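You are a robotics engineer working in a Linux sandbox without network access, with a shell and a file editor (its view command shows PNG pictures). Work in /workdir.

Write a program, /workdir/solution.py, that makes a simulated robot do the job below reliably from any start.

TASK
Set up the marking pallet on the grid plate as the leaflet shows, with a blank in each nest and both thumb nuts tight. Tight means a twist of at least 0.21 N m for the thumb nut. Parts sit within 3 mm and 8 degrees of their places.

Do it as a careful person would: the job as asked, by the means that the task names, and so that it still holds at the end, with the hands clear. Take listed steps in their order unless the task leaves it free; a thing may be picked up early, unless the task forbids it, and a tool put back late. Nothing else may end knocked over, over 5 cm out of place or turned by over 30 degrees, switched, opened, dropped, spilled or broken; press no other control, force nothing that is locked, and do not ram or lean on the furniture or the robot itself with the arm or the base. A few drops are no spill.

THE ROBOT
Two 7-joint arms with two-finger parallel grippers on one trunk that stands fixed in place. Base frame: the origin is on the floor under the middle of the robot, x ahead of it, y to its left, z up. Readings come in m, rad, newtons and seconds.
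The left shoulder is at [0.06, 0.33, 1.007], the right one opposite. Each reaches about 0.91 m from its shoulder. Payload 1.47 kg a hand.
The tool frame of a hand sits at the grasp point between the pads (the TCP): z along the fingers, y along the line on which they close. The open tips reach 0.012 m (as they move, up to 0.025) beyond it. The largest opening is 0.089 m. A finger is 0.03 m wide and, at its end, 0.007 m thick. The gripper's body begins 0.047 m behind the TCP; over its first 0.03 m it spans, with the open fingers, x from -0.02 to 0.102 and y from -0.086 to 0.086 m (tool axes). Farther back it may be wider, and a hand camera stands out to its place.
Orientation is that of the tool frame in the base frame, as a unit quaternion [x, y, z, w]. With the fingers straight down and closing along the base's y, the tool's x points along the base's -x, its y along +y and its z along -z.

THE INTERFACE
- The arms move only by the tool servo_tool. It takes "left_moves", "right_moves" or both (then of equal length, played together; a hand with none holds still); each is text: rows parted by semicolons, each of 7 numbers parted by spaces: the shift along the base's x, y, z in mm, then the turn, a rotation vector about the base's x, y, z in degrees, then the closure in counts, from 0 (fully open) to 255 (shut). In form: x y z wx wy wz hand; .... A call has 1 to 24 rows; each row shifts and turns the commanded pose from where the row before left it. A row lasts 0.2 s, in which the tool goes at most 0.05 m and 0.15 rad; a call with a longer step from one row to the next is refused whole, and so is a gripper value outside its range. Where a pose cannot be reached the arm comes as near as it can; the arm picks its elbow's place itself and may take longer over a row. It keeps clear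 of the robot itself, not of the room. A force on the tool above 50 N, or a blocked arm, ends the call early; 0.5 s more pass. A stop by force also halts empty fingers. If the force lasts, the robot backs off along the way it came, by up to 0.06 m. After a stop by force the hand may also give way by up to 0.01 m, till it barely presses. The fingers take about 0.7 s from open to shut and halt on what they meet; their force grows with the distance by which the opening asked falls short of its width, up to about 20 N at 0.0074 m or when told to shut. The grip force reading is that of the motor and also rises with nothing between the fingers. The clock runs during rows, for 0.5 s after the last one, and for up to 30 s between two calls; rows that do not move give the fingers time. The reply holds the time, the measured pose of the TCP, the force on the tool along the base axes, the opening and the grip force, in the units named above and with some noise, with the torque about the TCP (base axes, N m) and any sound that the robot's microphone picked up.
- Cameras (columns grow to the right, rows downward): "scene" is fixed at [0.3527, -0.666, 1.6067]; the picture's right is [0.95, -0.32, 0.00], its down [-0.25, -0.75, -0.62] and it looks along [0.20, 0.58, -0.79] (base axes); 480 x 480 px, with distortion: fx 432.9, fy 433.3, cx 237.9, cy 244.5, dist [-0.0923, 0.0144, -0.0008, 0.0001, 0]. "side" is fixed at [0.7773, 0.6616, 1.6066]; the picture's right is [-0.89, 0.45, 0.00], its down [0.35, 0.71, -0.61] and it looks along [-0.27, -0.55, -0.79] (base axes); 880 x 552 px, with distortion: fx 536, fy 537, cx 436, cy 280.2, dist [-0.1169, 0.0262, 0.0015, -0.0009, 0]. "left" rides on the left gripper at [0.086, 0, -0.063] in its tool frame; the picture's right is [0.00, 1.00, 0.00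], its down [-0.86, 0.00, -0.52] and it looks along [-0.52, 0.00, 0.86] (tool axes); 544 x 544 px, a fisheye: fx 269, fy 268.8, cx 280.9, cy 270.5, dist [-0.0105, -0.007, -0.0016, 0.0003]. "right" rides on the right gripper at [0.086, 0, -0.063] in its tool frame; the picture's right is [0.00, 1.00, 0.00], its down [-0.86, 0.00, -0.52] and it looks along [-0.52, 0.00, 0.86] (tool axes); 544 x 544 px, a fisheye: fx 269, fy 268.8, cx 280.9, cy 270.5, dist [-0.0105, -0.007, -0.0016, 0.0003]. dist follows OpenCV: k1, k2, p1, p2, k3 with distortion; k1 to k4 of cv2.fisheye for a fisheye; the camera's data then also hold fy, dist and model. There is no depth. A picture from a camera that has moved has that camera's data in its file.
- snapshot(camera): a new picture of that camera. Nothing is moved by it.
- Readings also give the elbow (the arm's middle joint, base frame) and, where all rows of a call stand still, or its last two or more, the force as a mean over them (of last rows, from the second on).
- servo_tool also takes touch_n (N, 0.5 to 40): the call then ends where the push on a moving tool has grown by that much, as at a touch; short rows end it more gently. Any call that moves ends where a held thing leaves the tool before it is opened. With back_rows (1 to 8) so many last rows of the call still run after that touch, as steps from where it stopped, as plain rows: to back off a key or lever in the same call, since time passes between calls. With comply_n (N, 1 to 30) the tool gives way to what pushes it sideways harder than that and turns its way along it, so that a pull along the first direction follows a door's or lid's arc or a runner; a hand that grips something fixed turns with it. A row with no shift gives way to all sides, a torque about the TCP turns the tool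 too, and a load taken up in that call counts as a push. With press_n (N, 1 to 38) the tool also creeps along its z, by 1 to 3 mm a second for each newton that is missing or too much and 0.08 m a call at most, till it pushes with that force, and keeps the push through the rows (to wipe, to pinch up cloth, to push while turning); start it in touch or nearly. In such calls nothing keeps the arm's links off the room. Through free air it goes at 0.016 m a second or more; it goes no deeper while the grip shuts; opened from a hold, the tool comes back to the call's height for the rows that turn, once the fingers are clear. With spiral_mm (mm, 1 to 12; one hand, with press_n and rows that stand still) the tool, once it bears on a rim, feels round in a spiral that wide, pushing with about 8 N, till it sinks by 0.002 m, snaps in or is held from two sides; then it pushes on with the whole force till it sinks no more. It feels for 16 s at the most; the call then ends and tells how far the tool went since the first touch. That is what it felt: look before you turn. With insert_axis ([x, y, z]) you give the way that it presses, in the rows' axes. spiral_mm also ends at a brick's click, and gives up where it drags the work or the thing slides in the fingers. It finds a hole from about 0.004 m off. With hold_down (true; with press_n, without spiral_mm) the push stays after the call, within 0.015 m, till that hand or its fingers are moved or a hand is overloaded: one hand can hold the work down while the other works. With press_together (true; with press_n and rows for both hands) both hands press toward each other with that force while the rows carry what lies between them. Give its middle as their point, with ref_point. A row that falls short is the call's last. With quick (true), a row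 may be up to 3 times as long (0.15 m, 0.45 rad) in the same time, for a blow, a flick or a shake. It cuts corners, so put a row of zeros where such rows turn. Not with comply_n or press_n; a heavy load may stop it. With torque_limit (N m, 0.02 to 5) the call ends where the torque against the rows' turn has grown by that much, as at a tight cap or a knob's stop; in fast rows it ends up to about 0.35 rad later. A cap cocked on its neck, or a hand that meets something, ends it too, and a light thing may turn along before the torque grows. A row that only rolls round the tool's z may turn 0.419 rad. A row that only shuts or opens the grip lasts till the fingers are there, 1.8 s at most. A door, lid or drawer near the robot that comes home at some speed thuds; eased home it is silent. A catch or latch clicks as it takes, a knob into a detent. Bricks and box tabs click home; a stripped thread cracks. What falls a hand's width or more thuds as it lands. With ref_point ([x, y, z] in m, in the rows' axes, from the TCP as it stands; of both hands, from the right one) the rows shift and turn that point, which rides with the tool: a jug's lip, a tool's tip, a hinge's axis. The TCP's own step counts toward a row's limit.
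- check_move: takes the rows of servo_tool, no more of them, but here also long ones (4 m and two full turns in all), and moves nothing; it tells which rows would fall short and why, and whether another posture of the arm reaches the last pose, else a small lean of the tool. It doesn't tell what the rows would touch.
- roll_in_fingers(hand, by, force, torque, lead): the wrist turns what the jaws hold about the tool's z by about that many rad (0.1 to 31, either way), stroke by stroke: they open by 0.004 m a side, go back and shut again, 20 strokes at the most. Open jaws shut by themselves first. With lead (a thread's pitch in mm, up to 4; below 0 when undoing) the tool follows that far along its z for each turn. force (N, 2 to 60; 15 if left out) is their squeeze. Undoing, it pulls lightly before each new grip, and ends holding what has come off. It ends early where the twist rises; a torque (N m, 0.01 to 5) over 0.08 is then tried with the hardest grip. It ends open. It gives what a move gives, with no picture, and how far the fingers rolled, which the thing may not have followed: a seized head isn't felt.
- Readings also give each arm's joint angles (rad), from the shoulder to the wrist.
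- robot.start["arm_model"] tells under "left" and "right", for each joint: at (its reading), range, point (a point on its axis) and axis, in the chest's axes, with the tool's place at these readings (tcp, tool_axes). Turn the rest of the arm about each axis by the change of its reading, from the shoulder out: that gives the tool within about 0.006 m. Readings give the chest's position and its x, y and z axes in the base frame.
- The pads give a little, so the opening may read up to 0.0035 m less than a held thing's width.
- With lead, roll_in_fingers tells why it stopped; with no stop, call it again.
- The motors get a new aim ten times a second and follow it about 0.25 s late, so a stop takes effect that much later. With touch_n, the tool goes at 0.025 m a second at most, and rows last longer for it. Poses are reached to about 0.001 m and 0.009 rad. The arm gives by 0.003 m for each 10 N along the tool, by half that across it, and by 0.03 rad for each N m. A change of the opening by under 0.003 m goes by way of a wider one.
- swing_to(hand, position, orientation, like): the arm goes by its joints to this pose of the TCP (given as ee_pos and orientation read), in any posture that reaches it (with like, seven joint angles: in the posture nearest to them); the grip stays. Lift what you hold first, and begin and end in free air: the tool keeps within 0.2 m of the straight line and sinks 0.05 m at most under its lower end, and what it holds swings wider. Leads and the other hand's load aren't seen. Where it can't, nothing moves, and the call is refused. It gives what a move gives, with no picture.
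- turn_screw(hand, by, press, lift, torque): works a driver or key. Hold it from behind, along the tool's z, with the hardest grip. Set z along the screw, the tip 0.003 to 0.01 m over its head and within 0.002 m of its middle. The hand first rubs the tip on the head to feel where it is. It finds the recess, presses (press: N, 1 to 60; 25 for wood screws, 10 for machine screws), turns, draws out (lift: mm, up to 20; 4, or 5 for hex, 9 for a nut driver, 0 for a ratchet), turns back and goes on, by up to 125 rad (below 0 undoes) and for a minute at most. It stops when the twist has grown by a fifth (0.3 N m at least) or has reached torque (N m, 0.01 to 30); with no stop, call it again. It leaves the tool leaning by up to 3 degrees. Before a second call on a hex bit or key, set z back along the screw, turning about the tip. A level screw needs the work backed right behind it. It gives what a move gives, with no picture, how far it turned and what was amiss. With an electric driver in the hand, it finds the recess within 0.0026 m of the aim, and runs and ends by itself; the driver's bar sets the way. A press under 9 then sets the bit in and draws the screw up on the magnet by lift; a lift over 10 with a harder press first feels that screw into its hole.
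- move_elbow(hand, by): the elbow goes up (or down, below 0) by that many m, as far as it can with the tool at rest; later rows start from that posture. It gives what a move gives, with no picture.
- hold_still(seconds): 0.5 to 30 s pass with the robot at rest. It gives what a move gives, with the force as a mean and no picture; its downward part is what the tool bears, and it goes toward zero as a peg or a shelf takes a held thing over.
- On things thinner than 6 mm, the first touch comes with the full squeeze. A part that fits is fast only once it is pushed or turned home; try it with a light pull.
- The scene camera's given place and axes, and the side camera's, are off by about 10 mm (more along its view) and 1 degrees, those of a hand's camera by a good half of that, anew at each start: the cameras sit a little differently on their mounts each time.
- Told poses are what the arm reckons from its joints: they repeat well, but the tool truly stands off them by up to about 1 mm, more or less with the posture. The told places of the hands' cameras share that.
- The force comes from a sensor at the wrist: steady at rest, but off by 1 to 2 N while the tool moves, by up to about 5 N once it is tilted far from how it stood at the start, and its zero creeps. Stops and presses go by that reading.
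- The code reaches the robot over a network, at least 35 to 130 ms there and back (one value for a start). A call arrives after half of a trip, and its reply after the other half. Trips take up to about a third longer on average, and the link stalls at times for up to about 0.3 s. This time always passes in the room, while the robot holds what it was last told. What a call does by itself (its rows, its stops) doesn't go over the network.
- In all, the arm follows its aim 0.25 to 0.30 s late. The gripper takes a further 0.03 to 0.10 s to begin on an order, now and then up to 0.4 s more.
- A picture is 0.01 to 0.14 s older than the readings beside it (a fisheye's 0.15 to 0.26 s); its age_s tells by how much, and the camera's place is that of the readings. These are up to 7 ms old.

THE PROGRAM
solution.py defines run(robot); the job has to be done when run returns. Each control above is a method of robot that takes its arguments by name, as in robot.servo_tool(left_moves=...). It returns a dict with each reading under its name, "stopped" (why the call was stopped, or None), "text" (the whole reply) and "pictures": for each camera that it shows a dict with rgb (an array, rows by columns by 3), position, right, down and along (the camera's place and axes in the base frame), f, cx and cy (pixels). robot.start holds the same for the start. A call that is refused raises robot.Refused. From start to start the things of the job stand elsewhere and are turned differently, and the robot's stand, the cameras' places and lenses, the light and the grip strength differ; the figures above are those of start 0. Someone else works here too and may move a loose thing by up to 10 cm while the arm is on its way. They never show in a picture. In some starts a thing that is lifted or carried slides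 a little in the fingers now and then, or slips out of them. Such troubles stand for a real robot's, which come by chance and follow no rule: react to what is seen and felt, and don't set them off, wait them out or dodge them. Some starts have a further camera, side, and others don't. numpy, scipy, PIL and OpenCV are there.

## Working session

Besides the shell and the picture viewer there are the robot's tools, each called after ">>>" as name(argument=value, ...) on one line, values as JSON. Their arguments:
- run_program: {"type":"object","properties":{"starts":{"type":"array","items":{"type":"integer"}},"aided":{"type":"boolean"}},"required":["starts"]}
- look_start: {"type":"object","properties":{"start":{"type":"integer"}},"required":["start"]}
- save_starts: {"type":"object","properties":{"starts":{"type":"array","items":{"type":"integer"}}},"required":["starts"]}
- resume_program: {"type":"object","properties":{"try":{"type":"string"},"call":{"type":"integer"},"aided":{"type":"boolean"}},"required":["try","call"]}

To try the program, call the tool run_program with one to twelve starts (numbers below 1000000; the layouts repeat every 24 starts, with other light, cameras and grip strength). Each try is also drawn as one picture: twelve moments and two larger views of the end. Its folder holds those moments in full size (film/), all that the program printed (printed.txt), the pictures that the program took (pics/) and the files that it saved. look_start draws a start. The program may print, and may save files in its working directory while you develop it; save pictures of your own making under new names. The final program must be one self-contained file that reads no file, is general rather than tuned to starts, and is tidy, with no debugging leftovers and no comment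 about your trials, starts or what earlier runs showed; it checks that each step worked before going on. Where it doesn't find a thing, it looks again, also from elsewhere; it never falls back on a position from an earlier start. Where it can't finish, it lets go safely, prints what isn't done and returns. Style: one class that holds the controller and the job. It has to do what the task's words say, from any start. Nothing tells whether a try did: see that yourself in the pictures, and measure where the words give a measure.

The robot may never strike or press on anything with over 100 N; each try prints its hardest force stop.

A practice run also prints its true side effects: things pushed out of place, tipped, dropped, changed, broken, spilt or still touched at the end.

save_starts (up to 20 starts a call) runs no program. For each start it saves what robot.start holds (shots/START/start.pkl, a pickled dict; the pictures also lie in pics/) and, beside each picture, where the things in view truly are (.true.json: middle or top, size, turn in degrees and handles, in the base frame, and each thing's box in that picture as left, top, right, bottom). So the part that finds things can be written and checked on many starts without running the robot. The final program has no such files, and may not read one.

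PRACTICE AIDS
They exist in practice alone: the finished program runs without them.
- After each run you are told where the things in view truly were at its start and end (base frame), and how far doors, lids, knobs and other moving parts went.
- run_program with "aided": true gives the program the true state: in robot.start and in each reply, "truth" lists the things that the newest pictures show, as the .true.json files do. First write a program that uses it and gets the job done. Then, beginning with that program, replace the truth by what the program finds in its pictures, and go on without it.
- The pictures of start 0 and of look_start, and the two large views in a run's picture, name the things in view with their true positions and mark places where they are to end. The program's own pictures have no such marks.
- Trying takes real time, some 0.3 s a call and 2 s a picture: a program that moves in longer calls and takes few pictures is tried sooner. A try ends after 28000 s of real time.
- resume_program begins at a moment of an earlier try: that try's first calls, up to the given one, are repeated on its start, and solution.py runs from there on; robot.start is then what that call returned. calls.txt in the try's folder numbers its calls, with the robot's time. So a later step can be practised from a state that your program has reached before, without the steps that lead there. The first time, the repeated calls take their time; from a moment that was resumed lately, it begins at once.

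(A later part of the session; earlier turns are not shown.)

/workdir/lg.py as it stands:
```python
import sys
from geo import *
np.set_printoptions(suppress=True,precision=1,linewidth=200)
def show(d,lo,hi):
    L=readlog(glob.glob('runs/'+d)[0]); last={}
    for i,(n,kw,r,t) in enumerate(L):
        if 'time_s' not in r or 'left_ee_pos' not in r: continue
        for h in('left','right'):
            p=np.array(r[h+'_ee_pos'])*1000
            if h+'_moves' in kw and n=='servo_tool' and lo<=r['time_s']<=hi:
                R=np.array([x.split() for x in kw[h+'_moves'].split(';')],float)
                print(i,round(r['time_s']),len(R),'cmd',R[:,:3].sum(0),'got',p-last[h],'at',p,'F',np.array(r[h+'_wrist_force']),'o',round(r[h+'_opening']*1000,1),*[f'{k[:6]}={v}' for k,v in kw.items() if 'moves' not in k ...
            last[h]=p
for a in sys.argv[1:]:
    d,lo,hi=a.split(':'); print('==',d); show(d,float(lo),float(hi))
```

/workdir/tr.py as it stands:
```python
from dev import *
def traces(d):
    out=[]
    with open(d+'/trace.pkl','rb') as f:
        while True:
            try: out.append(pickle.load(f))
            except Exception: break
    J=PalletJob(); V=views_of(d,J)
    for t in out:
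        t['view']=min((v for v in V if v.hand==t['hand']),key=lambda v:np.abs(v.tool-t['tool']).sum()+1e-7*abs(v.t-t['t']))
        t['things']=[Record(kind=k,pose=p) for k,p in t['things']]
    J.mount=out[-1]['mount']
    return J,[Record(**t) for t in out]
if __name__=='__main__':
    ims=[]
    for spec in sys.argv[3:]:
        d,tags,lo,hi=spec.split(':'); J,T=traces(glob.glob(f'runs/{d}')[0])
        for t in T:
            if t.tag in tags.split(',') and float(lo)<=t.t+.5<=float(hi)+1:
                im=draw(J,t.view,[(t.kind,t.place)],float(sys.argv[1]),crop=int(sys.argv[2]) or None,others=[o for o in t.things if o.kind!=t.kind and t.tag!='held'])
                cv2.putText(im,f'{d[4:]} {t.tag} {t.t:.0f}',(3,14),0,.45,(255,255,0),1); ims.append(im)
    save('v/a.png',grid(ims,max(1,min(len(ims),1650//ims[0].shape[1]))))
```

>>> run_program(starts=[2018,2023,2024,2026,2029,2031,2034,2037,2038,2039], aided=false)

```text
start 2018: the program ran to its end; ended at 1157 s after 645 calls; force stops 0; side effects: none; picture: runs/025_start2018/film.png
truly, at the start (base frame, m): grid plate middle [0.643, 0.097, 0.771], turned -89.0 degrees; locating pin middle [0.762, -0.023, 0.755], turned 118.0 degrees; locating pin middle [0.575, -0.272, 0.755], turned 19.0 degrees; locating pin middle [0.588, -0.2, 0.755], turned -166.0 degrees; locating pin middle [0.83, -0.227, 0.755], turned -173.0 degrees; locating pin middle [0.564, -0.085, 0.755], turned 56.0 degrees; locating pin middle [0.684, -0.153, 0.755], turned -25.0 degrees; camera target middle [0.565, -0.223, 0.753], turned 113.0 degrees; camera target middle [0.553, -0.135, 0.753], turned -28.0 degrees; round nest middle [0.546, 0.345, 0.747], turned -176.0 degrees; cylinder cap middle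 [0.738, 0.375, 0.75], turned 126.0 degrees; oblong nest middle [0.585, 0.451, 0.747], turned 82.0 degrees; spool cover middle [0.448, 0.359, 0.75], turned 129.0 degrees; hexagon nest middle [0.77, 0.171, 0.747], turned 13.0 degrees; gland blank middle [0.728, 0.284, 0.75], turned 113.0 degrees; marking mask middle [0.524, 0.103, 0.749], turned -89.0 degrees
truly, at the end (base frame, m): grid plate middle [0.643, 0.097, 0.771], turned -89.0 degrees; locating pin middle [0.601, 0.171, 0.761], turned 130.0 degrees; locating pin middle [0.604, 0.021, 0.761], turned 51.0 degrees; locating pin middle [0.683, 0.097, 0.761], turned 170.0 degrees; locating pin middle [0.684, 0.022, 0.761], turned -159.0 degrees; locating pin middle [0.681, 0.172, 0.761], turned 82.0 degrees; locating pin middle [0.603, 0.096, 0.761], turned 57.0 degrees; camera target middle [0.605, -0.029, 0.76], turned -114.0 degrees; camera target middle [0.68, 0.223, 0.76], turned -42.0 degrees; round nest middle [0.642, 0.171, 0.767], turned -89.0 degrees; cylinder cap middle [0.641, 0.172, 0.777], turned 107.0 degrees; oblong nest middle [0.644, 0.096, 0.767], turned 91.0 degrees; spool cover middle [0.644, 0.096, 0.777], turned 91.0 degrees; hexagon nest middle [0.645, 0.021, 0.767], turned 91.0 degrees; gland blank middle [0.645, 0.021, 0.777], turned 91.0 degrees; marking mask middle [0.643, 0.096, 0.796], turned -89.0 degrees
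The pallet is set up and both thumb nuts are tight.

start 2023: the program ran to its end; ended at 891 s after 513 calls; force stops 0; side effects: none; picture: runs/025_start2023/film.png
truly, at the start (base frame, m): grid plate middle [0.645, 0.131, 0.771], turned -86.0 degrees; locating pin middle [0.711, -0.213, 0.755], turned -80.0 degrees; locating pin middle [0.614, -0.041, 0.755], turned 88.0 degrees; locating pin middle [0.63, -0.133, 0.755], turned -116.0 degrees; locating pin middle [0.788, -0.167, 0.755], turned 107.0 degrees; locating pin middle [0.516, -0.347, 0.755], turned 83.0 degrees; locating pin middle [0.718, -0.135, 0.755], turned -53.0 degrees; camera target middle [0.667, -0.145, 0.753], turned -127.0 degrees; camera target middle [0.724, -0.09, 0.753], turned 75.0 degrees; round nest middle [0.793, 0.376, 0.747], turned -7.0 degrees; cylinder cap middle [0.505, 0.481, 0.75], turned -157.0 degrees; oblong nest middle [0.608, 0.464, 0.747], turned 1.0 degrees; spool cover middle [0.495, 0.365, 0.75], turned -111.0 degrees; hexagon nest middle [0.662, 0.347, 0.747], turned 71.0 degrees; gland blank middle [0.487, 0.297, 0.75], turned 110.0 degrees; marking mask middle [0.464, 0.069, 0.749], turned -85.0 degrees
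truly, at the end (base frame, m): grid plate middle [0.645, 0.132, 0.771], turned -86.0 degrees; locating pin middle [0.61, 0.054, 0.761], turned -58.0 degrees; locating pin middle [0.601, 0.204, 0.761], turned 165.0 degrees; locating pin middle [0.681, 0.209, 0.761], turned -81.0 degrees; locating pin middle [0.685, 0.135, 0.761], turned 127.0 degrees; locating pin middle [0.69, 0.059, 0.761], turned 120.0 degrees; locating pin middle [0.605, 0.129, 0.761], turned -20.0 degrees; camera target middle [0.613, 0.004, 0.76], turned -109.0 degrees; camera target middle [0.677, 0.259, 0.76], turned 93.0 degrees; round nest middle [0.641, 0.206, 0.767], turned -86.0 degrees; cylinder cap middle [0.642, 0.206, 0.777], turned 177.0 degrees; oblong nest middle [0.646, 0.132, 0.767], turned -86.0 degrees; spool cover middle [0.646, 0.133, 0.777], turned -86.0 degrees; hexagon nest middle [0.65, 0.056, 0.767], turned 93.0 degrees; gland blank middle [0.651, 0.056, 0.777], turned 93.0 degrees; marking mask middle [0.646, 0.131, 0.796], turned -86.0 degrees
The pallet is set up and both thumb nuts are tight.

start 2024: the program ran to its end; ended at 1213 s after 652 calls; force stops 0; side effects: none; picture: runs/025_start2024/film.png
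truly, at the start (base frame, m): grid plate middle [0.696, 0.034, 0.771], turned -86.0 degrees; locating pin middle [0.715, -0.278, 0.755], turned -126.0 degrees; locating pin middle [0.516, -0.152, 0.755], turned 75.0 degrees; locating pin middle [0.549, -0.408, 0.755], turned -81.0 degrees; locating pin middle [0.702, -0.189, 0.755], turned 42.0 degrees; locating pin middle [0.726, -0.315, 0.755], turned 162.0 degrees; locating pin middle [0.635, -0.24, 0.755], turned 61.0 degrees; camera target middle [0.443, -0.135, 0.753], turned 47.0 degrees; camera target middle [0.437, -0.069, 0.753], turned 117.0 degrees; round nest middle [0.595, 0.289, 0.747], turned -65.0 degrees; cylinder cap middle [0.459, 0.453, 0.75], turned 46.0 degrees; oblong nest middle [0.714, 0.415, 0.747], turned -112.0 degrees; spool cover middle [0.482, 0.257, 0.75], turned 29.0 degrees; hexagon nest middle [0.87, 0.361, 0.747], turned -166.0 degrees; gland blank middle [0.773, 0.29, 0.75], turned 167.0 degrees; marking mask middle [0.504, 0.05, 0.749], turned -94.0 degrees
truly, at the end (base frame, m): grid plate middle [0.696, 0.035, 0.771], turned -86.0 degrees; locating pin middle [0.737, 0.037, 0.761], turned -165.0 degrees; locating pin middle [0.652, 0.107, 0.761], turned 140.0 degrees; locating pin middle [0.742, -0.038, 0.761], turned -51.0 degrees; locating pin middle [0.732, 0.112, 0.761], turned 60.0 degrees; locating pin middle [0.662, -0.043, 0.761], turned -180.0 degrees; locating pin middle [0.657, 0.032, 0.761], turned 15.0 degrees; camera target middle [0.665, -0.093, 0.76], turned 36.0 degrees; camera target middle [0.728, 0.162, 0.76], turned 141.0 degrees; round nest middle [0.692, 0.109, 0.767], turned -86.0 degrees; cylinder cap middle [0.692, 0.109, 0.777], turned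 130.0 degrees; oblong nest middle [0.697, 0.034, 0.767], turned -86.0 degrees; spool cover middle [0.698, 0.034, 0.777], turned 94.0 degrees; hexagon nest middle [0.702, -0.041, 0.767], turned -86.0 degrees; gland blank middle [0.702, -0.041, 0.777], turned 94.0 degrees; marking mask middle [0.697, 0.034, 0.796], turned -86.0 degrees
The pallet is set up and both thumb nuts are tight.

start 2026: the program ran to its end; ended at 862 s after 506 calls; force stops 0; side effects: none; picture: runs/025_start2026/film.png
truly, at the start (base frame, m): grid plate middle [0.659, 0.206, 0.771], turned -92.0 degrees; locating pin middle [0.587, -0.11, 0.755], turned -165.0 degrees; locating pin middle [0.432, 0.126, 0.755], turned 50.0 degrees; locating pin middle [0.582, -0.179, 0.755], turned 127.0 degrees; locating pin middle [0.796, -0.177, 0.755], turned 48.0 degrees; locating pin middle [0.708, 0.022, 0.755], turned -123.0 degrees; locating pin middle [0.449, 0.084, 0.755], turned -108.0 degrees; camera target middle [0.437, 0.049, 0.753], turned 146.0 degrees; camera target middle [0.628, -0.028, 0.753], turned 10.0 degrees; round nest middle [0.778, 0.276, 0.747], turned -14.0 degrees; cylinder cap middle [0.686, 0.505, 0.75], turned -18.0 degrees; oblong nest middle [0.86, 0.517, 0.747], turned 35.0 degrees; spool cover middle [0.489, 0.402, 0.75], turned -134.0 degrees; hexagon nest middle [0.616, 0.412, 0.747], turned -91.0 degrees; gland blank middle [0.561, 0.593, 0.75], turned -35.0 degrees; marking mask middle [0.524, 0.138, 0.749], turned -102.0 degrees
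truly, at the end (base frame, m): grid plate middle [0.659, 0.205, 0.771], turned -92.0 degrees; locating pin middle [0.699, 0.204, 0.761], turned -137.0 degrees; locating pin middle [0.621, 0.281, 0.761], turned 77.0 degrees; locating pin middle [0.617, 0.132, 0.761], turned 152.0 degrees; locating pin middle [0.697, 0.129, 0.761], turned 61.0 degrees; locating pin middle [0.701, 0.28, 0.761], turned -98.0 degrees; locating pin middle [0.619, 0.206, 0.761], turned -34.0 degrees; camera target middle [0.615, 0.081, 0.76], turned 159.0 degrees; camera target middle [0.702, 0.33, 0.76], turned 39.0 degrees; round nest middle [0.662, 0.28, 0.767], turned -91.0 degrees; cylinder cap middle [0.662, 0.28, 0.777], turned -34.0 degrees; oblong nest middle [0.659, 0.205, 0.767], turned 89.0 degrees; spool cover middle [0.66, 0.206, 0.777], turned -91.0 degrees; hexagon nest middle [0.657, 0.131, 0.767], turned -92.0 degrees; gland blank middle [0.658, 0.131, 0.777], turned -92.0 degrees; marking mask middle [0.659, 0.205, 0.796], turned -92.0 degrees
The pallet is set up and both thumb nuts are tight.

start 2029: the program ran to its end; ended at 1419 s after 701 calls; force stops 0; side effects: none; picture: runs/025_start2029/film.png
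truly, at the start (base frame, m): grid plate middle [0.648, -0.01, 0.771], turned -90.0 degrees; locating pin middle [0.703, -0.193, 0.755], turned -121.0 degrees; locating pin middle [0.624, -0.2, 0.755], turned -36.0 degrees; locating pin middle [0.651, -0.281, 0.755], turned -95.0 degrees; locating pin middle [0.774, -0.192, 0.755], turned -80.0 degrees; locating pin middle [0.448, -0.076, 0.755], turned -48.0 degrees; locating pin middle [0.612, -0.266, 0.755], turned -136.0 degrees; camera target middle [0.739, -0.198, 0.753], turned 86.0 degrees; camera target middle [0.667, -0.21, 0.753], turned -119.0 degrees; round nest middle [0.648, 0.254, 0.747], turned -23.0 degrees; cylinder cap middle [0.467, 0.206, 0.75], turned 159.0 degrees; oblong nest middle [0.529, 0.349, 0.747], turned 69.0 degrees; spool cover middle [0.731, 0.33, 0.75], turned 101.0 degrees; hexagon nest middle [0.775, 0.165, 0.747], turned 2.0 degrees; gland blank middle [0.524, 0.25, 0.75], turned 172.0 degrees; marking mask middle [0.513, -0.012, 0.749], turned -92.0 degrees
truly, at the end (base frame, m): grid plate middle [0.648, -0.009, 0.771], turned -90.0 degrees; locating pin middle [0.688, 0.066, 0.761], turned -166.0 degrees; locating pin middle [0.608, -0.009, 0.761], turned -24.0 degrees; locating pin middle [0.688, -0.085, 0.761], turned -79.0 degrees; locating pin middle [0.688, -0.009, 0.761], turned -50.0 degrees; locating pin middle [0.608, 0.066, 0.761], turned -45.0 degrees; locating pin middle [0.608, -0.084, 0.761], turned -102.0 degrees; camera target middle [0.688, 0.116, 0.76], turned 101.0 degrees; camera target middle [0.607, -0.134, 0.76], turned -120.0 degrees; round nest middle [0.648, 0.066, 0.767], turned -90.0 degrees; cylinder cap middle [0.649, 0.066, 0.777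], turned 148.0 degrees; oblong nest middle [0.648, -0.009, 0.767], turned 90.0 degrees; spool cover middle [0.649, -0.01, 0.777], turned 90.0 degrees; hexagon nest middle [0.648, -0.085, 0.767], turned 90.0 degrees; gland blank middle [0.649, -0.085, 0.777], turned 150.0 degrees; marking mask middle [0.648, -0.01, 0.796], turned -90.0 degrees
The pallet is set up and both thumb nuts are tight.

start 2031: the program ran to its end; ended at 817 s after 464 calls; force stops 0; side effects: none; picture: runs/025_start2031/film.png
truly, at the start (base frame, m): grid plate middle [0.635, 0.042, 0.771], turned -87.0 degrees; locating pin middle [0.639, -0.28, 0.755], turned -40.0 degrees; locating pin middle [0.61, -0.319, 0.755], turned 125.0 degrees; locating pin middle [0.57, -0.179, 0.755], turned -28.0 degrees; locating pin middle [0.514, -0.361, 0.755], turned 172.0 degrees; locating pin middle [0.667, -0.159, 0.755], turned 73.0 degrees; locating pin middle [0.441, 0.024, 0.755], turned 42.0 degrees; camera target middle [0.904, -0.302, 0.753], turned -41.0 degrees; camera target middle [0.625, -0.172, 0.753], turned -114.0 degrees; round nest middle [0.583, 0.402, 0.747], turned -68.0 degrees; cylinder cap middle [0.742, 0.25, 0.75], turned -18.0 degrees; oblong nest middle [0.734, 0.386, 0.747], turned 13.0 degrees; spool cover middle [0.748, 0.079, 0.75], turned -61.0 degrees; hexagon nest middle [0.565, 0.267, 0.747], turned 48.0 degrees; gland blank middle [0.461, 0.423, 0.75], turned -176.0 degrees; marking mask middle [0.497, 0.048, 0.749], turned -87.0 degrees
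truly, at the end (base frame, m): grid plate middle [0.635, 0.042, 0.771], turned -87.0 degrees; locating pin middle [0.675, 0.044, 0.761], turned -7.0 degrees; locating pin middle [0.599, -0.035, 0.761], turned 163.0 degrees; locating pin middle [0.595, 0.04, 0.761], turned -9.0 degrees; locating pin middle [0.679, -0.031, 0.761], turned -152.0 degrees; locating pin middle [0.671, 0.119, 0.761], turned 95.0 degrees; locating pin middle [0.592, 0.115, 0.761], turned 59.0 degrees; camera target middle [0.602, -0.085, 0.76], turned -24.0 degrees; camera target middle [0.669, 0.169, 0.76], turned -81.0 degrees; round nest middle [0.632, 0.116, 0.767], turned -87.0 degrees; cylinder cap middle [0.632, 0.116, 0.777], turned -45.0 degrees; oblong nest middle [0.635, 0.042, 0.767], turned 93.0 degrees; spool cover middle [0.636, 0.041, 0.777], turned -87.0 degrees; hexagon nest middle [0.64, -0.033, 0.767], turned 93.0 degrees; gland blank middle [0.64, -0.034, 0.777], turned 153.0 degrees; marking mask middle [0.635, 0.042, 0.796], turned -87.0 degrees
The pallet is set up and both thumb nuts are tight.

start 2034: the program ran to its end; ended at 867 s after 482 calls; force stops 0; side effects: none; picture: runs/025_start2034/film.png
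truly, at the start (base frame, m): grid plate middle [0.685, 0.144, 0.771], turned -92.0 degrees; locating pin middle [0.644, -0.167, 0.755], turned 150.0 degrees; locating pin middle [0.687, -0.309, 0.755], turned -132.0 degrees; locating pin middle [0.59, -0.272, 0.755], turned -166.0 degrees; locating pin middle [0.581, -0.182, 0.755], turned 103.0 degrees; locating pin middle [0.558, 0.021, 0.755], turned -112.0 degrees; locating pin middle [0.514, -0.305, 0.755], turned -22.0 degrees; camera target middle [0.598, -0.107, 0.753], turned -43.0 degrees; camera target middle [0.436, -0.116, 0.753], turned 168.0 degrees; round nest middle [0.64, 0.403, 0.747], turned -73.0 degrees; cylinder cap middle [0.449, 0.31, 0.75], turned 113.0 degrees; oblong nest middle [0.479, 0.431, 0.747], turned -105.0 degrees; spool cover middle [0.515, 0.328, 0.75], turned -156.0 degrees; hexagon nest middle [0.825, 0.339, 0.747], turned 96.0 degrees; gland blank middle [0.786, 0.5, 0.75], turned 139.0 degrees; marking mask middle [0.498, 0.092, 0.749], turned -92.0 degrees
truly, at the end (base frame, m): grid plate middle [0.685, 0.144, 0.771], turned -93.0 degrees; locating pin middle [0.728, 0.217, 0.761], turned -170.0 degrees; locating pin middle [0.642, 0.071, 0.761], turned -104.0 degrees; locating pin middle [0.725, 0.142, 0.761], turned -138.0 degrees; locating pin middle [0.645, 0.146, 0.761], turned 132.0 degrees; locating pin middle [0.648, 0.221, 0.761], turned -103.0 degrees; locating pin middle [0.722, 0.067, 0.761], turned 9.0 degrees; camera target middle [0.73, 0.267, 0.76], turned 0.0 degrees; camera target middle [0.639, 0.021, 0.76], turned -179.0 degrees; round nest middle [0.689, 0.219, 0.767], turned -92.0 degrees; cylinder cap middle [0.689, 0.219, 0.777], turned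 95.0 degrees; oblong nest middle [0.685, 0.144, 0.767], turned -92.0 degrees; spool cover middle [0.686, 0.143, 0.777], turned -92.0 degrees; hexagon nest middle [0.682, 0.069, 0.767], turned 87.0 degrees; gland blank middle [0.682, 0.068, 0.777], turned 147.0 degrees; marking mask middle [0.685, 0.144, 0.796], turned -92.0 degrees
The pallet is set up and both thumb nuts are tight.

start 2037: the program ran to its end; ended at 800 s after 461 calls; force stops 0; side effects: none; picture: runs/025_start2037/film.png
truly, at the start (base frame, m): grid plate middle [0.608, 0.04, 0.771], turned -88.0 degrees; locating pin middle [0.45, -0.134, 0.755], turned -168.0 degrees; locating pin middle [0.607, -0.14, 0.755], turned 160.0 degrees; locating pin middle [0.586, -0.387, 0.755], turned 32.0 degrees; locating pin middle [0.538, -0.333, 0.755], turned 161.0 degrees; locating pin middle [0.73, -0.263, 0.755], turned 97.0 degrees; locating pin middle [0.51, -0.089, 0.755], turned -112.0 degrees; camera target middle [0.664, -0.24, 0.753], turned 124.0 degrees; camera target middle [0.612, -0.274, 0.753], turned -10.0 degrees; round nest middle [0.46, 0.331, 0.747], turned 104.0 degrees; cylinder cap middle [0.538, 0.42, 0.75], turned 9.0 degrees; oblong nest middle [0.66, 0.414, 0.747], turned 74.0 degrees; spool cover middle [0.748, 0.289, 0.75], turned 47.0 degrees; hexagon nest middle [0.595, 0.288, 0.747], turned -78.0 degrees; gland blank middle [0.43, 0.415, 0.75], turned -102.0 degrees; marking mask middle [0.417, 0.069, 0.749], turned 97.0 degrees
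truly, at the end (base frame, m): grid plate middle [0.608, 0.04, 0.771], turned -89.0 degrees; locating pin middle [0.568, 0.039, 0.761], turned -145.0 degrees; locating pin middle [0.646, 0.116, 0.761], turned -156.0 degrees; locating pin middle [0.65, -0.034, 0.761], turned 64.0 degrees; locating pin middle [0.57, -0.036, 0.761], turned -167.0 degrees; locating pin middle [0.648, 0.041, 0.761], turned 146.0 degrees; locating pin middle [0.566, 0.114, 0.761], turned -98.0 degrees; camera target middle [0.644, 0.166, 0.76], turned 155.0 degrees; camera target middle [0.571, -0.086, 0.76], turned 21.0 degrees; round nest middle [0.606, 0.115, 0.767], turned 91.0 degrees; cylinder cap middle [0.607, 0.114, 0.777], turned -36.0 degrees; oblong nest middle [0.608, 0.039, 0.767], turned 92.0 degrees; spool cover middle [0.609, 0.039, 0.777], turned 92.0 degrees; hexagon nest middle [0.61, -0.036, 0.767], turned -88.0 degrees; gland blank middle [0.611, -0.036, 0.777], turned -88.0 degrees; marking mask middle [0.608, 0.04, 0.796], turned 92.0 degrees
The pallet is set up and both thumb nuts are tight.

start 2038: the program ran to its end; ended at 1045 s after 571 calls; force stops 0; side effects: none; picture: runs/025_start2038/film.png
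truly, at the start (base frame, m): grid plate middle [0.739, 0.108, 0.771], turned -85.0 degrees; locating pin middle [0.643, 0.039, 0.755], turned 140.0 degrees; locating pin middle [0.615, 0.115, 0.755], turned 173.0 degrees; locating pin middle [0.58, -0.079, 0.755], turned -32.0 degrees; locating pin middle [0.489, -0.141, 0.755], turned 83.0 degrees; locating pin middle [0.728, -0.231, 0.755], turned -52.0 degrees; locating pin middle [0.566, -0.31, 0.755], turned 151.0 degrees; camera target middle [0.669, -0.079, 0.753], turned 178.0 degrees; camera target middle [0.876, -0.178, 0.753], turned 141.0 degrees; round nest middle [0.611, 0.343, 0.747], turned 162.0 degrees; cylinder cap middle [0.523, 0.327, 0.75], turned 62.0 degrees; oblong nest middle [0.753, 0.442, 0.747], turned 81.0 degrees; spool cover middle [0.593, 0.507, 0.75], turned 72.0 degrees; hexagon nest middle [0.754, 0.338, 0.747], turned -52.0 degrees; gland blank middle [0.612, 0.184, 0.75], turned -2.0 degrees; marking mask middle [0.543, 0.09, 0.749], turned -90.0 degrees
truly, at the end (base frame, m): grid plate middle [0.739, 0.108, 0.771], turned -86.0 degrees; locating pin middle [0.773, 0.186, 0.761], turned 160.0 degrees; locating pin middle [0.699, 0.105, 0.761], turned 5.0 degrees; locating pin middle [0.705, 0.03, 0.761], turned 106.0 degrees; locating pin middle [0.779, 0.111, 0.761], turned -16.0 degrees; locating pin middle [0.785, 0.036, 0.761], turned 172.0 degrees; camera target middle [0.769, 0.236, 0.76], turned -162.0 degrees; camera target middle [0.709, -0.019, 0.76], turned 131.0 degrees; round nest middle [0.734, 0.183, 0.767], turned 95.0 degrees; cylinder cap middle [0.734, 0.183, 0.777], turned 51.0 degrees; oblong nest middle [0.739, 0.108, 0.767], turned 94.0 degrees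; spool cover middle [0.739, 0.108, 0.777], turned 94.0 degrees; hexagon nest middle [0.745, 0.033, 0.767], turned -85.0 degrees; gland blank middle [0.746, 0.033, 0.777], turned 35.0 degrees; marking mask middle [0.739, 0.108, 0.796], turned -86.0 degrees; mask spacer middle [0.729, 0.233, 0.774], turned -25.0 degrees
The pallet is set up and both thumb nuts are tight.

start 2039: the program ran to its end; ended at 1449 s after 814 calls; force stops 0; side effects: none; picture: runs/025_start2039/film.png
truly, at the start (base frame, m): grid plate middle [0.687, 0.073, 0.771], turned -88.0 degrees; locating pin middle [0.754, -0.292, 0.755], turned 98.0 degrees; locating pin middle [0.576, -0.258, 0.755], turned 161.0 degrees; locating pin middle [0.814, 0.056, 0.755], turned 74.0 degrees; locating pin middle [0.82, -0.225, 0.755], turned 114.0 degrees; locating pin middle [0.483, 0.137, 0.755], turned 160.0 degrees; locating pin middle [0.59, -0.36, 0.755], turned 103.0 degrees; camera target middle [0.545, -0.338, 0.753], turned 104.0 degrees; camera target middle [0.581, -0.298, 0.753], turned -21.0 degrees; round nest middle [0.704, 0.338, 0.747], turned -165.0 degrees; cylinder cap middle [0.782, 0.385, 0.75], turned -45.0 degrees; oblong nest middle [0.825, 0.471, 0.747], turned -95.0 degrees; spool cover middle [0.511, 0.432, 0.75], turned -114.0 degrees; hexagon nest middle [0.592, 0.344, 0.747], turned 71.0 degrees; gland blank middle [0.628, 0.486, 0.75], turned 109.0 degrees; marking mask middle [0.543, 0.069, 0.749], turned -92.0 degrees
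truly, at the end (base frame, m): grid plate middle [0.686, 0.073, 0.771], turned -88.0 degrees; locating pin middle [0.727, 0.074, 0.761], turned 128.0 degrees; locating pin middle [0.729, -0.001, 0.761], turned 132.0 degrees; locating pin middle [0.724, 0.149, 0.761], turned 76.0 degrees; locating pin middle [0.647, 0.071, 0.761], turned 129.0 degrees; locating pin middle [0.644, 0.146, 0.761], turned 148.0 degrees; locating pin middle [0.649, -0.004, 0.761], turned 134.0 degrees; camera target middle [0.651, -0.053, 0.76], turned 151.0 degrees; camera target middle [0.722, 0.199, 0.76], turned -42.0 degrees; round nest middle [0.683, 0.147, 0.767], turned -88.0 degrees; cylinder cap middle [0.683, 0.147, 0.777], turned -58.0 degrees; oblong nest middle [0.687, 0.072, 0.767], turned -88.0 degrees; spool cover middle [0.687, 0.072, 0.777], turned 92.0 degrees; hexagon nest middle [0.69, -0.003, 0.767], turned 92.0 degrees; gland blank middle [0.69, -0.003, 0.777], turned 32.0 degrees; marking mask middle [0.686, 0.073, 0.796], turned -88.0 degrees
The pallet is set up and both thumb nuts are tight.
```

```bash
cd /workdir; for d in runs/025_*; do echo "== $d"; grep -E "^[a-zA-Z]|TIGHT|SHOVE|gap 0.036" $d/notes.txt | cut -c1-210; done; ls runs/025_start2018 runs/025_start2018/film | head -70 | tr '\n' ' '
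```

```text
== runs/025_start2018
pin: it slipped out of the fingers.
pin: it slipped out of the fingers.
pin: it slipped out of the fingers.
A view was left out: the arm fell short (stopped in row 1 (right hand): the held thing left the tool; the commanded pose is now the measured one).
round blank: it slipped out of the fingers.
A view was left out: the arm fell short (stopped in row 1 (left hand): the held thing left the tool; the commanded pose is now the measured one).
1017   TIGHT 42.1 [0.25, 0.2, 0.17, 0.19, 0.36]
1146   TIGHT 42.2 [0.33]
The pallet is set up and both thumb nuts are tight.
END 1157.1
== runs/025_start2023
 392 PICK round nest left tilt/twist [10.  69.1] roll 0.0 cost 37.4 gap 0.036 stage at [793.5 375.  740. ]
round nest: the fingers did not close on it.
 443 PICK round nest left tilt/twist [28.  47.3] roll 0.0 cost 39.5 gap 0.036 stage at [827.6 399.2 740. ]
round nest: the fingers did not close on it.
 756   TIGHT 37.8 [0.25, 0.27, 0.31]
 882   TIGHT 37.9 [0.05, 0.19, 0.17, 0.23, 0.26, 0.33]
The pallet is set up and both thumb nuts are tight.
END 891.3
== runs/025_start2024
 435 PICK hexagon nest left tilt/twist [ 49.  -47.9] roll 0.0 cost 41.0 gap 0.036 stage at [872.3 361.3 740. ]
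hexagon nest: the fingers did not close on it.
 503 PICK hexagon nest left tilt/twist [ 42.  -40.2] roll 0.0 cost 38.9 gap 0.036 stage at [872.  363.8 740. ]
hexagon nest: the fingers did not close on it.
round blank: it slipped out of the fingers.
round blank: it slipped out of the fingers.
mask: the fingers did not close on it.
1040   TIGHT 37.9 [0.32]
nut: it slipped out of the fingers.
1203   TIGHT 37.8 [0.2, 0.23, 0.29]
The pallet is set up and both thumb nuts are tight.
END 1212.7
== runs/025_start2026
 419 PICK oblong nest left tilt/twist [ 42. -48.] roll -0.0 cost 40.2 gap 0.036 stage at [859.1 517.4 740. ]
 695   TIGHT 37.8 [0.15, 0.2, 0.19, 0.21, 0.17, 0.13, 0.02, 0.08, 0.21, 0.24, 0.3]
 854   TIGHT 41.4 [0.26, 0.22, 0.22, 0.17, 0.11, 0.03, 0.1, 0.26, 0.36]
The pallet is set up and both thumb nuts are tight.
END 861.8
== runs/025_start2029
round nest: it is not where it was.
round nest: it slipped out of the fingers.
round nest: it slipped out of the fingers.
round nest: it slipped out of the fingers.
 597 PICK round nest left tilt/twist [-10.   49.3] roll -0.0 cost 35.0 gap 0.036 stage at [631.2 165.7 740. ]
round nest: the fingers did not close on it.
 673 PICK round nest left tilt/twist [  20.  -135.3] roll 0.0 cost 39.1 gap 0.036 stage at [635.9 160.4 740. ]
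round nest: the fingers did not close on it.
round nest: the fingers met something on the way down.
 823 SHOVE round nest left tilt/twist [  0. -56.] cost 6.2 [561.7 157.3 766.8] [588.7 164.5 766.8]
round nest: the fingers met something on the way down.
1275   TIGHT 41.4 [0.06, 0.18, 0.35]
1410   TIGHT 42.1 [0.06, 0.29]
The pallet is set up and both thumb nuts are tight.
END 1419.4
== runs/025_start2031
 678   TIGHT 37.9 [0.21, 0.29]
 808   TIGHT 41.2 [0.16, 0.08, 0.1, 0.2, 0.3]
The pallet is set up and both thumb nuts are tight.
END 817.1
== runs/025_start2034
 706   TIGHT 37.9 [0.3]
 858   TIGHT 38.0 [0.12, 0.2, 0.25, 0.25, 0.32]
The pallet is set up and both thumb nuts are tight.
END 866.6
== runs/025_start2037
 670   TIGHT 37.9 [0.24, 0.18, 0.23, 0.15, 0.04, 0.06, 0.18, 0.31]
 790   TIGHT 38.0 [0.23, 0.38]
The pallet is set up and both thumb nuts are tight.
END 799.6
== runs/025_start2038
spacer: it slipped out of the fingers.
 751   TIGHT 42.1 [0.4]
1036   TIGHT 39.4 [0.04, 0.16, 0.27, 0.3]
The pallet is set up and both thumb nuts are tight.
END 1044.7
== runs/025_start2039
pin: it is not where it was.
A view was left out: the arm can't get there.
target: it is not where it was.
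oblong nest: it slipped out of the fingers.
oblong blank: it slipped out of the fingers.
1322   TIGHT 41.2 [0.28, 0.22, 0.18, 0.13, 0.08, 0.15, 0.26, 0.41]
1439   TIGHT 38.0 [0.37]
The pallet is set up and both thumb nuts are tight.
END 1448.7
runs/025_start2018: calls.txt film film.png first.pkl log.pkl notes.txt pics printed.txt solution.py state_138.pkl state_197.pkl state_214.pkl state_268.pkl state_285.pkl state_300.pkl state_324.pkl state_385.pkl state_403.pkl state_418.pkl state_433.pkl state_474.pkl state_489.pkl state_504.pkl state_519.pkl state_54.pkl state_583.pkl state_69.pkl state_87.pkl trace.pkl  runs/025_start2018/film: 00_0s.png 01_39s.png 02_76s.png 03_141s.png 04_205s.png 05_288s.png 06_360s.png 07_504s.png 08_694s.png 09_858s.png 10_1003s.png 11_1157s.png 
```

View /workdir/runs/025_start2038/film.png

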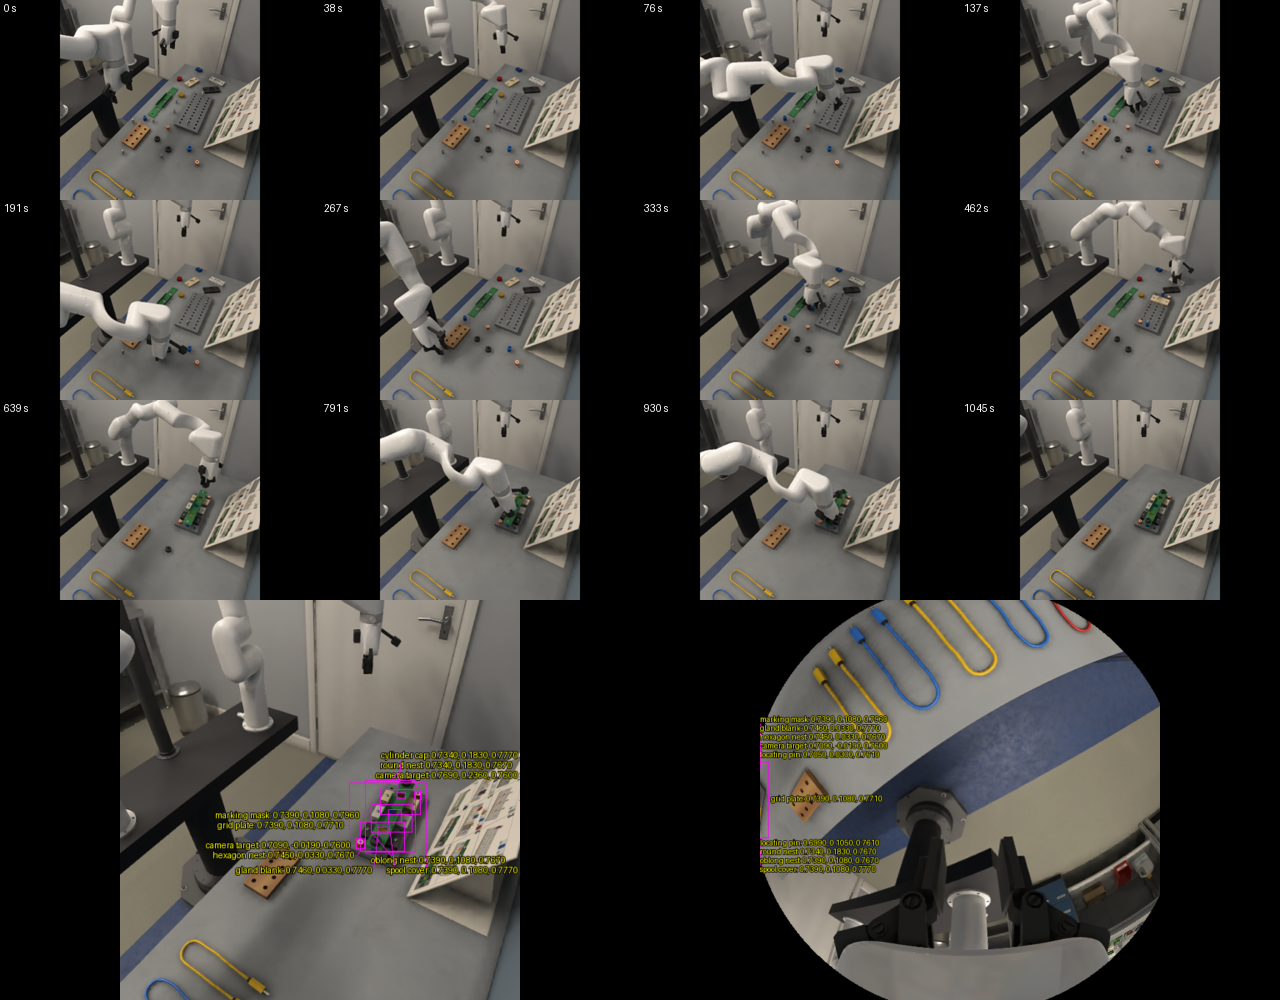

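```bash
cd /workdir; f(){ awk -v a=$2 -v b=$3 '{t=$1+0; if (t>0) T=t; if (T>=a && T<=b) print}' runs/025_start$1/notes.txt | grep -v "again\|seeds\|touch\|press\|  plate\|== call" | cut -c1-150; echo; }; f 2023 390 510; f 2024 433 580 | grep -v candidate; f 2029 330 960; grep -B4 -A6 "mask: the fingers" runs/025_start2024/notes.txt | cut -c1-150
```

```text
 392   seat target [ 0. -0.  0.] support 0.92 116 merit 0.77
 392 PICK round nest left tilt/twist [10.  69.1] roll 0.0 cost 37.4 gap 0.036 stage at [793.5 375.  740. ]
 403   see round nest [-0.2  0.5] 0.0 merit 0.91
 408   shut 0.0 miss [-3.5 -3.3 10.6] grip 22.8
round nest: the fingers did not close on it.
 443   candidate [827.6 399.2 747. ] up 1.0 False 1.41 1.42
 443 PICK round nest left tilt/twist [28.  47.3] roll 0.0 cost 39.5 gap 0.036 stage at [827.6 399.2 740. ]
 447   see round nest [0.1 0.2] 0.0 merit 0.92
 452   shut 6.3 miss [-3.3 -0.9  3.9] grip 27.3
round nest: the fingers did not close on it.
 482   candidate [832.5 393.3 747. ] up 1.0 False 1.41 1.43
 482 PICK round nest left tilt/twist [28.  50.4] roll -0.0 cost 5.4 gap 0.016  at [832.5 393.3 740. ]
 486   see round nest [ 0.3 -0. ] -0.0 merit 0.93
 491   shut 50.2 miss [ 0.4  0.3 -0.5] grip 28.0
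 496 PUT round nest tilt/twist [28.  15.7] gap 0.007 joints [-0.3  0.4  0.5  2.1 -1.   0.3  1.1]
 496   held [-0.3 -0.2 -0.5 -2.6] foot [-0.3 -0.3] support 0.81 418 merit 0.77
 505   seat round nest [ 0.8 -0.3  7. ] support 0.82 357 merit 0.74
 505 PICK oblong nest left tilt/twist [ 0. 77.] roll 0.0 cost 0.8 gap 0.016  at [607.8 463.2 740. ]
 509   see oblong nest [0.2 0. ] -0.1 merit 0.89

 435   seat oblong nest [ 0.7 -0.4  1. ] support 0.85 407 merit 0.59
 435 PICK hexagon nest left tilt/twist [ 49.  -47.9] roll 0.0 cost 41.0 gap 0.036 stage at [872.3 361.3 740. ]
 441   see hexagon nest [-0.9 -0.1] 0.0 merit 0.66
 446   shut 53.2 miss [-4.2  0.4  2.5] grip 27.2
hexagon nest: the fingers did not close on it.
 503 PICK hexagon nest left tilt/twist [ 42.  -40.2] roll 0.0 cost 38.9 gap 0.036 stage at [872.  363.8 740. ]
 508   see hexagon nest [ 0.2 -0.2] 0.2 merit 0.64
 514   shut 52.4 miss [-2.5  1.1  2. ] grip 27.6
hexagon nest: the fingers did not close on it.

 333   seat target [0.7 0.1 0. ] support 0.94 115 merit 0.78
 333 PICK round nest left tilt/twist [ 0.  77.2] roll 0.0 cost 3.0 gap 0.016  at [648.3 254.  740. ]
 343   see round nest [0.3 0.8] 0.2 merit 0.01
round nest: it is not where it was.
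 396   candidate [625.6 313.6 747. ] up 1.0 False 1.37 1.37
 396 PICK round nest left tilt/twist [ 0.  72.6] roll 0.0 cost 2.7 gap 0.016  at [625.6 313.6 740. ]
 400   see round nest [-0.  -0.1] -0.0 merit 0.92
 405   shut 50.0 miss [ 0.5 -0.4 -0.8] grip 20.5
round nest: it slipped out of the fingers.
 460   candidate [635.4 255.6 747. ] up 1.0 False 1.36 1.37
 460 PICK round nest left tilt/twist [ 0.  69.8] roll 0.0 cost 2.7 gap 0.016  at [635.4 255.6 740. ]
 464   see round nest [-0.1 -0.2] 0.0 merit 0.92
 469   shut 50.0 miss [-0.  -0.1 -0.5] grip 20.9
round nest: it slipped out of the fingers.
 523   candidate [632.8 170.8 747. ] up 1.0 False 1.38 1.4
 523 PICK round nest left tilt/twist [ 0.  24.2] roll 0.0 cost 4.3 gap 0.006  at [632.8 170.8 740. ]
 526   see round nest [0.2 0.3] 0.0 merit 0.8
 532   shut 49.5 miss [-0.6 -3.1  4. ] grip 19.9
round nest: it slipped out of the fingers.
 597   candidate [631.2 165.7 747. ] up 1.0 False 1.36 1.38
 597 PICK round nest left tilt/twist [-10.   49.3] roll -0.0 cost 35.0 gap 0.036 stage at [631.2 165.7 740. ]
 602   see round nest [-0.2  0.3] -0.2 merit 0.7
 606   shut 0.0 miss [-1.7 -1.6  7. ] grip 14.7
round nest: the fingers did not close on it.
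 673   candidate [635.9 160.4 747. ] up 1.0 False 1.24 1.25
 673 PICK round nest left tilt/twist [  20.  -135.3] roll 0.0 cost 39.1 gap 0.036 stage at [635.9 160.4 740. ]
 680   see round nest [0.2 0.3] 0.0 merit 0.83
 685   shut 0.0 miss [0.1 1.3 8.8] grip 14.8
round nest: the fingers did not close on it.
 754   candidate [626.5 174.6 747. ] up 1.0 False 1.41 1.42
 754 PICK round nest left tilt/twist [ 0. 14.] roll 0.0 cost 3.6 gap 0.01  at [626.5 174.6 740. ]
 757   see round nest [0.  0.1] 0.0 merit 0.93
round nest: the fingers met something on the way down.
 823   candidate [626.5 174.6 747. ] up 1.0 False 1.4 1.42
 823 SHOVE round nest left tilt/twist [  0. -56.] cost 6.2 [561.7 157.3 766.8] [588.7 164.5 766.8]
 830   shoved [0.7 0.5 4.2] stopped in row 10 (left hand): the force on the tool changed by as much as was asked; the commanded pose now lies on the r
 893   candidate [626.8 174.4 747. ] up 1.0 False 1.4 1.42
 893 PICK round nest left tilt/twist [20. 14.] roll -0.0 cost 5.1 gap 0.01  at [626.8 174.4 740. ]
 897   see round nest [0.4 0.1] 0.0 merit 0.94
round nest: the fingers met something on the way down.

 836 == call 465 rss 327 cpu 156
 836 PICK mask left tilt/twist [ 10.  -62.3] roll -0.0 cost 1.5 gap 0.016  at [504.5  49.  740. ]
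 840   see mask [-0.2 -0.3] -0.1 merit 0.69
 845   shut 0.0 miss [-0.4 -0.  -0.3] grip 22.3
mask: the fingers did not close on it.
 852   again 4 [-0.5  0.5 -0.4]
 857   again 11 [ 0.2 -0.3 -0.1]
 861   again 10 [ 0.2 -0.1  0.9]
 861   seeds [[572.0, 100.0, 753.0]] [0.11]
 903   candidate [571.2 106.4 749. ] up 1.0 False 0.79 0.8
 903 PICK mask left tilt/twist [ 10.  -70.7] roll -0.0 cost 1.5 gap 0.016  at [571.2 106.4 740. ]
```

```bash
cd /workdir; python lg.py 025_start2029:526:536 025_start2029:757:765 025_start2029:825:833 025_start2029:897:905 | cut -c1-190; awk '{t=$1+0; if (t>0) T=t; if (T>=900 && T<=1010) print}' runs/025_start2029/notes.txt | grep -v "again\|seeds\|touch\|press\|  plate\|== call" | cut -c1-150;  python tr.py 1 540 025_start2029:see:520:1000 2>&1 | tail -1
```

```text
== 025_start2029
282 526 8 cmd [75.3 -8.5  0. ] got [75.3 -7.8 -0.2] at [659.9 176.1 816.4] F [-0.5  0.3  0.1] o 56.0 
284 529 12 cmd [  0.2  -0.4 -44.8] got [  0.5  -0.8 -42.2] at [660.4 175.3 774.2] F [-2.5  1.1  5.5] o 56.0 touch_=7 
285 531 3 cmd [-0.3  0.4 -2.6] got [ 0.  -0.2 -0.2] at [660.4 175.1 774. ] F [-2.8  0.9  8.1] o 56.5 
286 532 2 cmd [0. 0. 0.] got [ 0.7 -2.3  1.7] at [661.1 172.8 775.7] F [-2.8 -1.4 10.2] o 49.5 
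287 534 4 cmd [ 0.  0. 45.] got [-0.3  2.3 24.9] at [660.8 175.1 800.6] F [-0.1  0.4  1.5] o 0.0 the held thing left the tool; 
== 025_start2029
372 760 12 cmd [  0.3  -0.3 -44.6] got [  0.8   0.4 -40.8] at [599.6 176.3 773.4] F [-0.9  0.1  1. ] o 60.5 touch_=7 the force on the tool changed 
373 761 4 cmd [ 0.  0. 45.] got [-0.1  0.  45.1] at [599.5 176.3 818.5] F [-0.4  0.2  0.6] o 60.0 
== 025_start2029
397 827 12 cmd [-15.9 -30.2  -5.4] got [-15.5 -30.5  -5.9] at [562.1 157.  811.3] F [-0.3  0.2  0. ] o 0.0 
398 830 10 cmd [ -0.4   0.3 -44.5] got [  0.3   0.8 -40.3] at [562.4 157.8 771. ] F [-0.1 -0.2  0.9] o 0.0 touch_=6 the force on the tool changed 
399 831 4 cmd [ 0.  0. 45.] got [-0.4  0.  45.3] at [562.  157.8 816.3] F [-0.6  0.1  0. ] o 0.0 
== 025_start2029
425 900 12 cmd [  0.1  -0.5 -44.6] got [  0.1  -1.2 -42.4] at [592.  175.1 773.8] F [-0.1  0.5  0.3] o 60.5 touch_=7 the force on the tool changed 
426 901 4 cmd [ 0.  0. 45.] got [ 0.   0.1 44.7] at [592.  175.2 818.5] F [-0.3  0.6  0.1] o 60.5 
 964   candidate [626.8 174.5 747. ] up 1.0 False 1.41 1.42
 964 PICK round nest left tilt/twist [ 0.  12.9] roll 0.0 cost 5.2 gap 0.006  at [626.8 174.5 740. ]
 966   see round nest [-0.1  0.1] -0.0 merit 0.89
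 972   shut 50.0 miss [-1.6 -3.   3.5] grip 21.2
 976 PUT round nest tilt/twist [ 0.  23.7] gap 0.004 joints [-2.3 -0.9  2.4  1.2  0.6  1.2  0.1]
 976   held [ 0.1 -0.3  5.9 -6.3] foot [-0.1 -0.2] support 0.83 363 merit 0.72
 986   seat round nest [ 0.6 -0.7 -2.2] support 0.86 340 merit 0.77
 986 PICK oblong nest left tilt/twist [  0.  -23.3] roll 0.0 cost 1.0 gap 0.016  at [528.9 349.4 740. ]
 990   see oblong nest [ 0.1 -0.2] 0.1 merit 0.87
 995   shut 50.0 miss [ 0.1  0.2 -0.4] grip 20.7
1000 PUT oblong nest tilt/twist [ 0. 30.] gap 0.007 joints [-2.2 -1.   2.4  1.1  0.6  1.2  0.3]
1000   held [-0.1 -0.2  2.1 -1.8] foot [-0.1 -0.2] support 0.87 435 merit 0.53
1009   seat oblong nest [ 0.2 -0.2  2.5] support 0.9 393 merit 0.61
1009 PICK hexagon nest left tilt/twist [ 10.  -77.3] roll 0.0 cost 5.4 gap 0.016  at [774.9 165.1 740. ]
```

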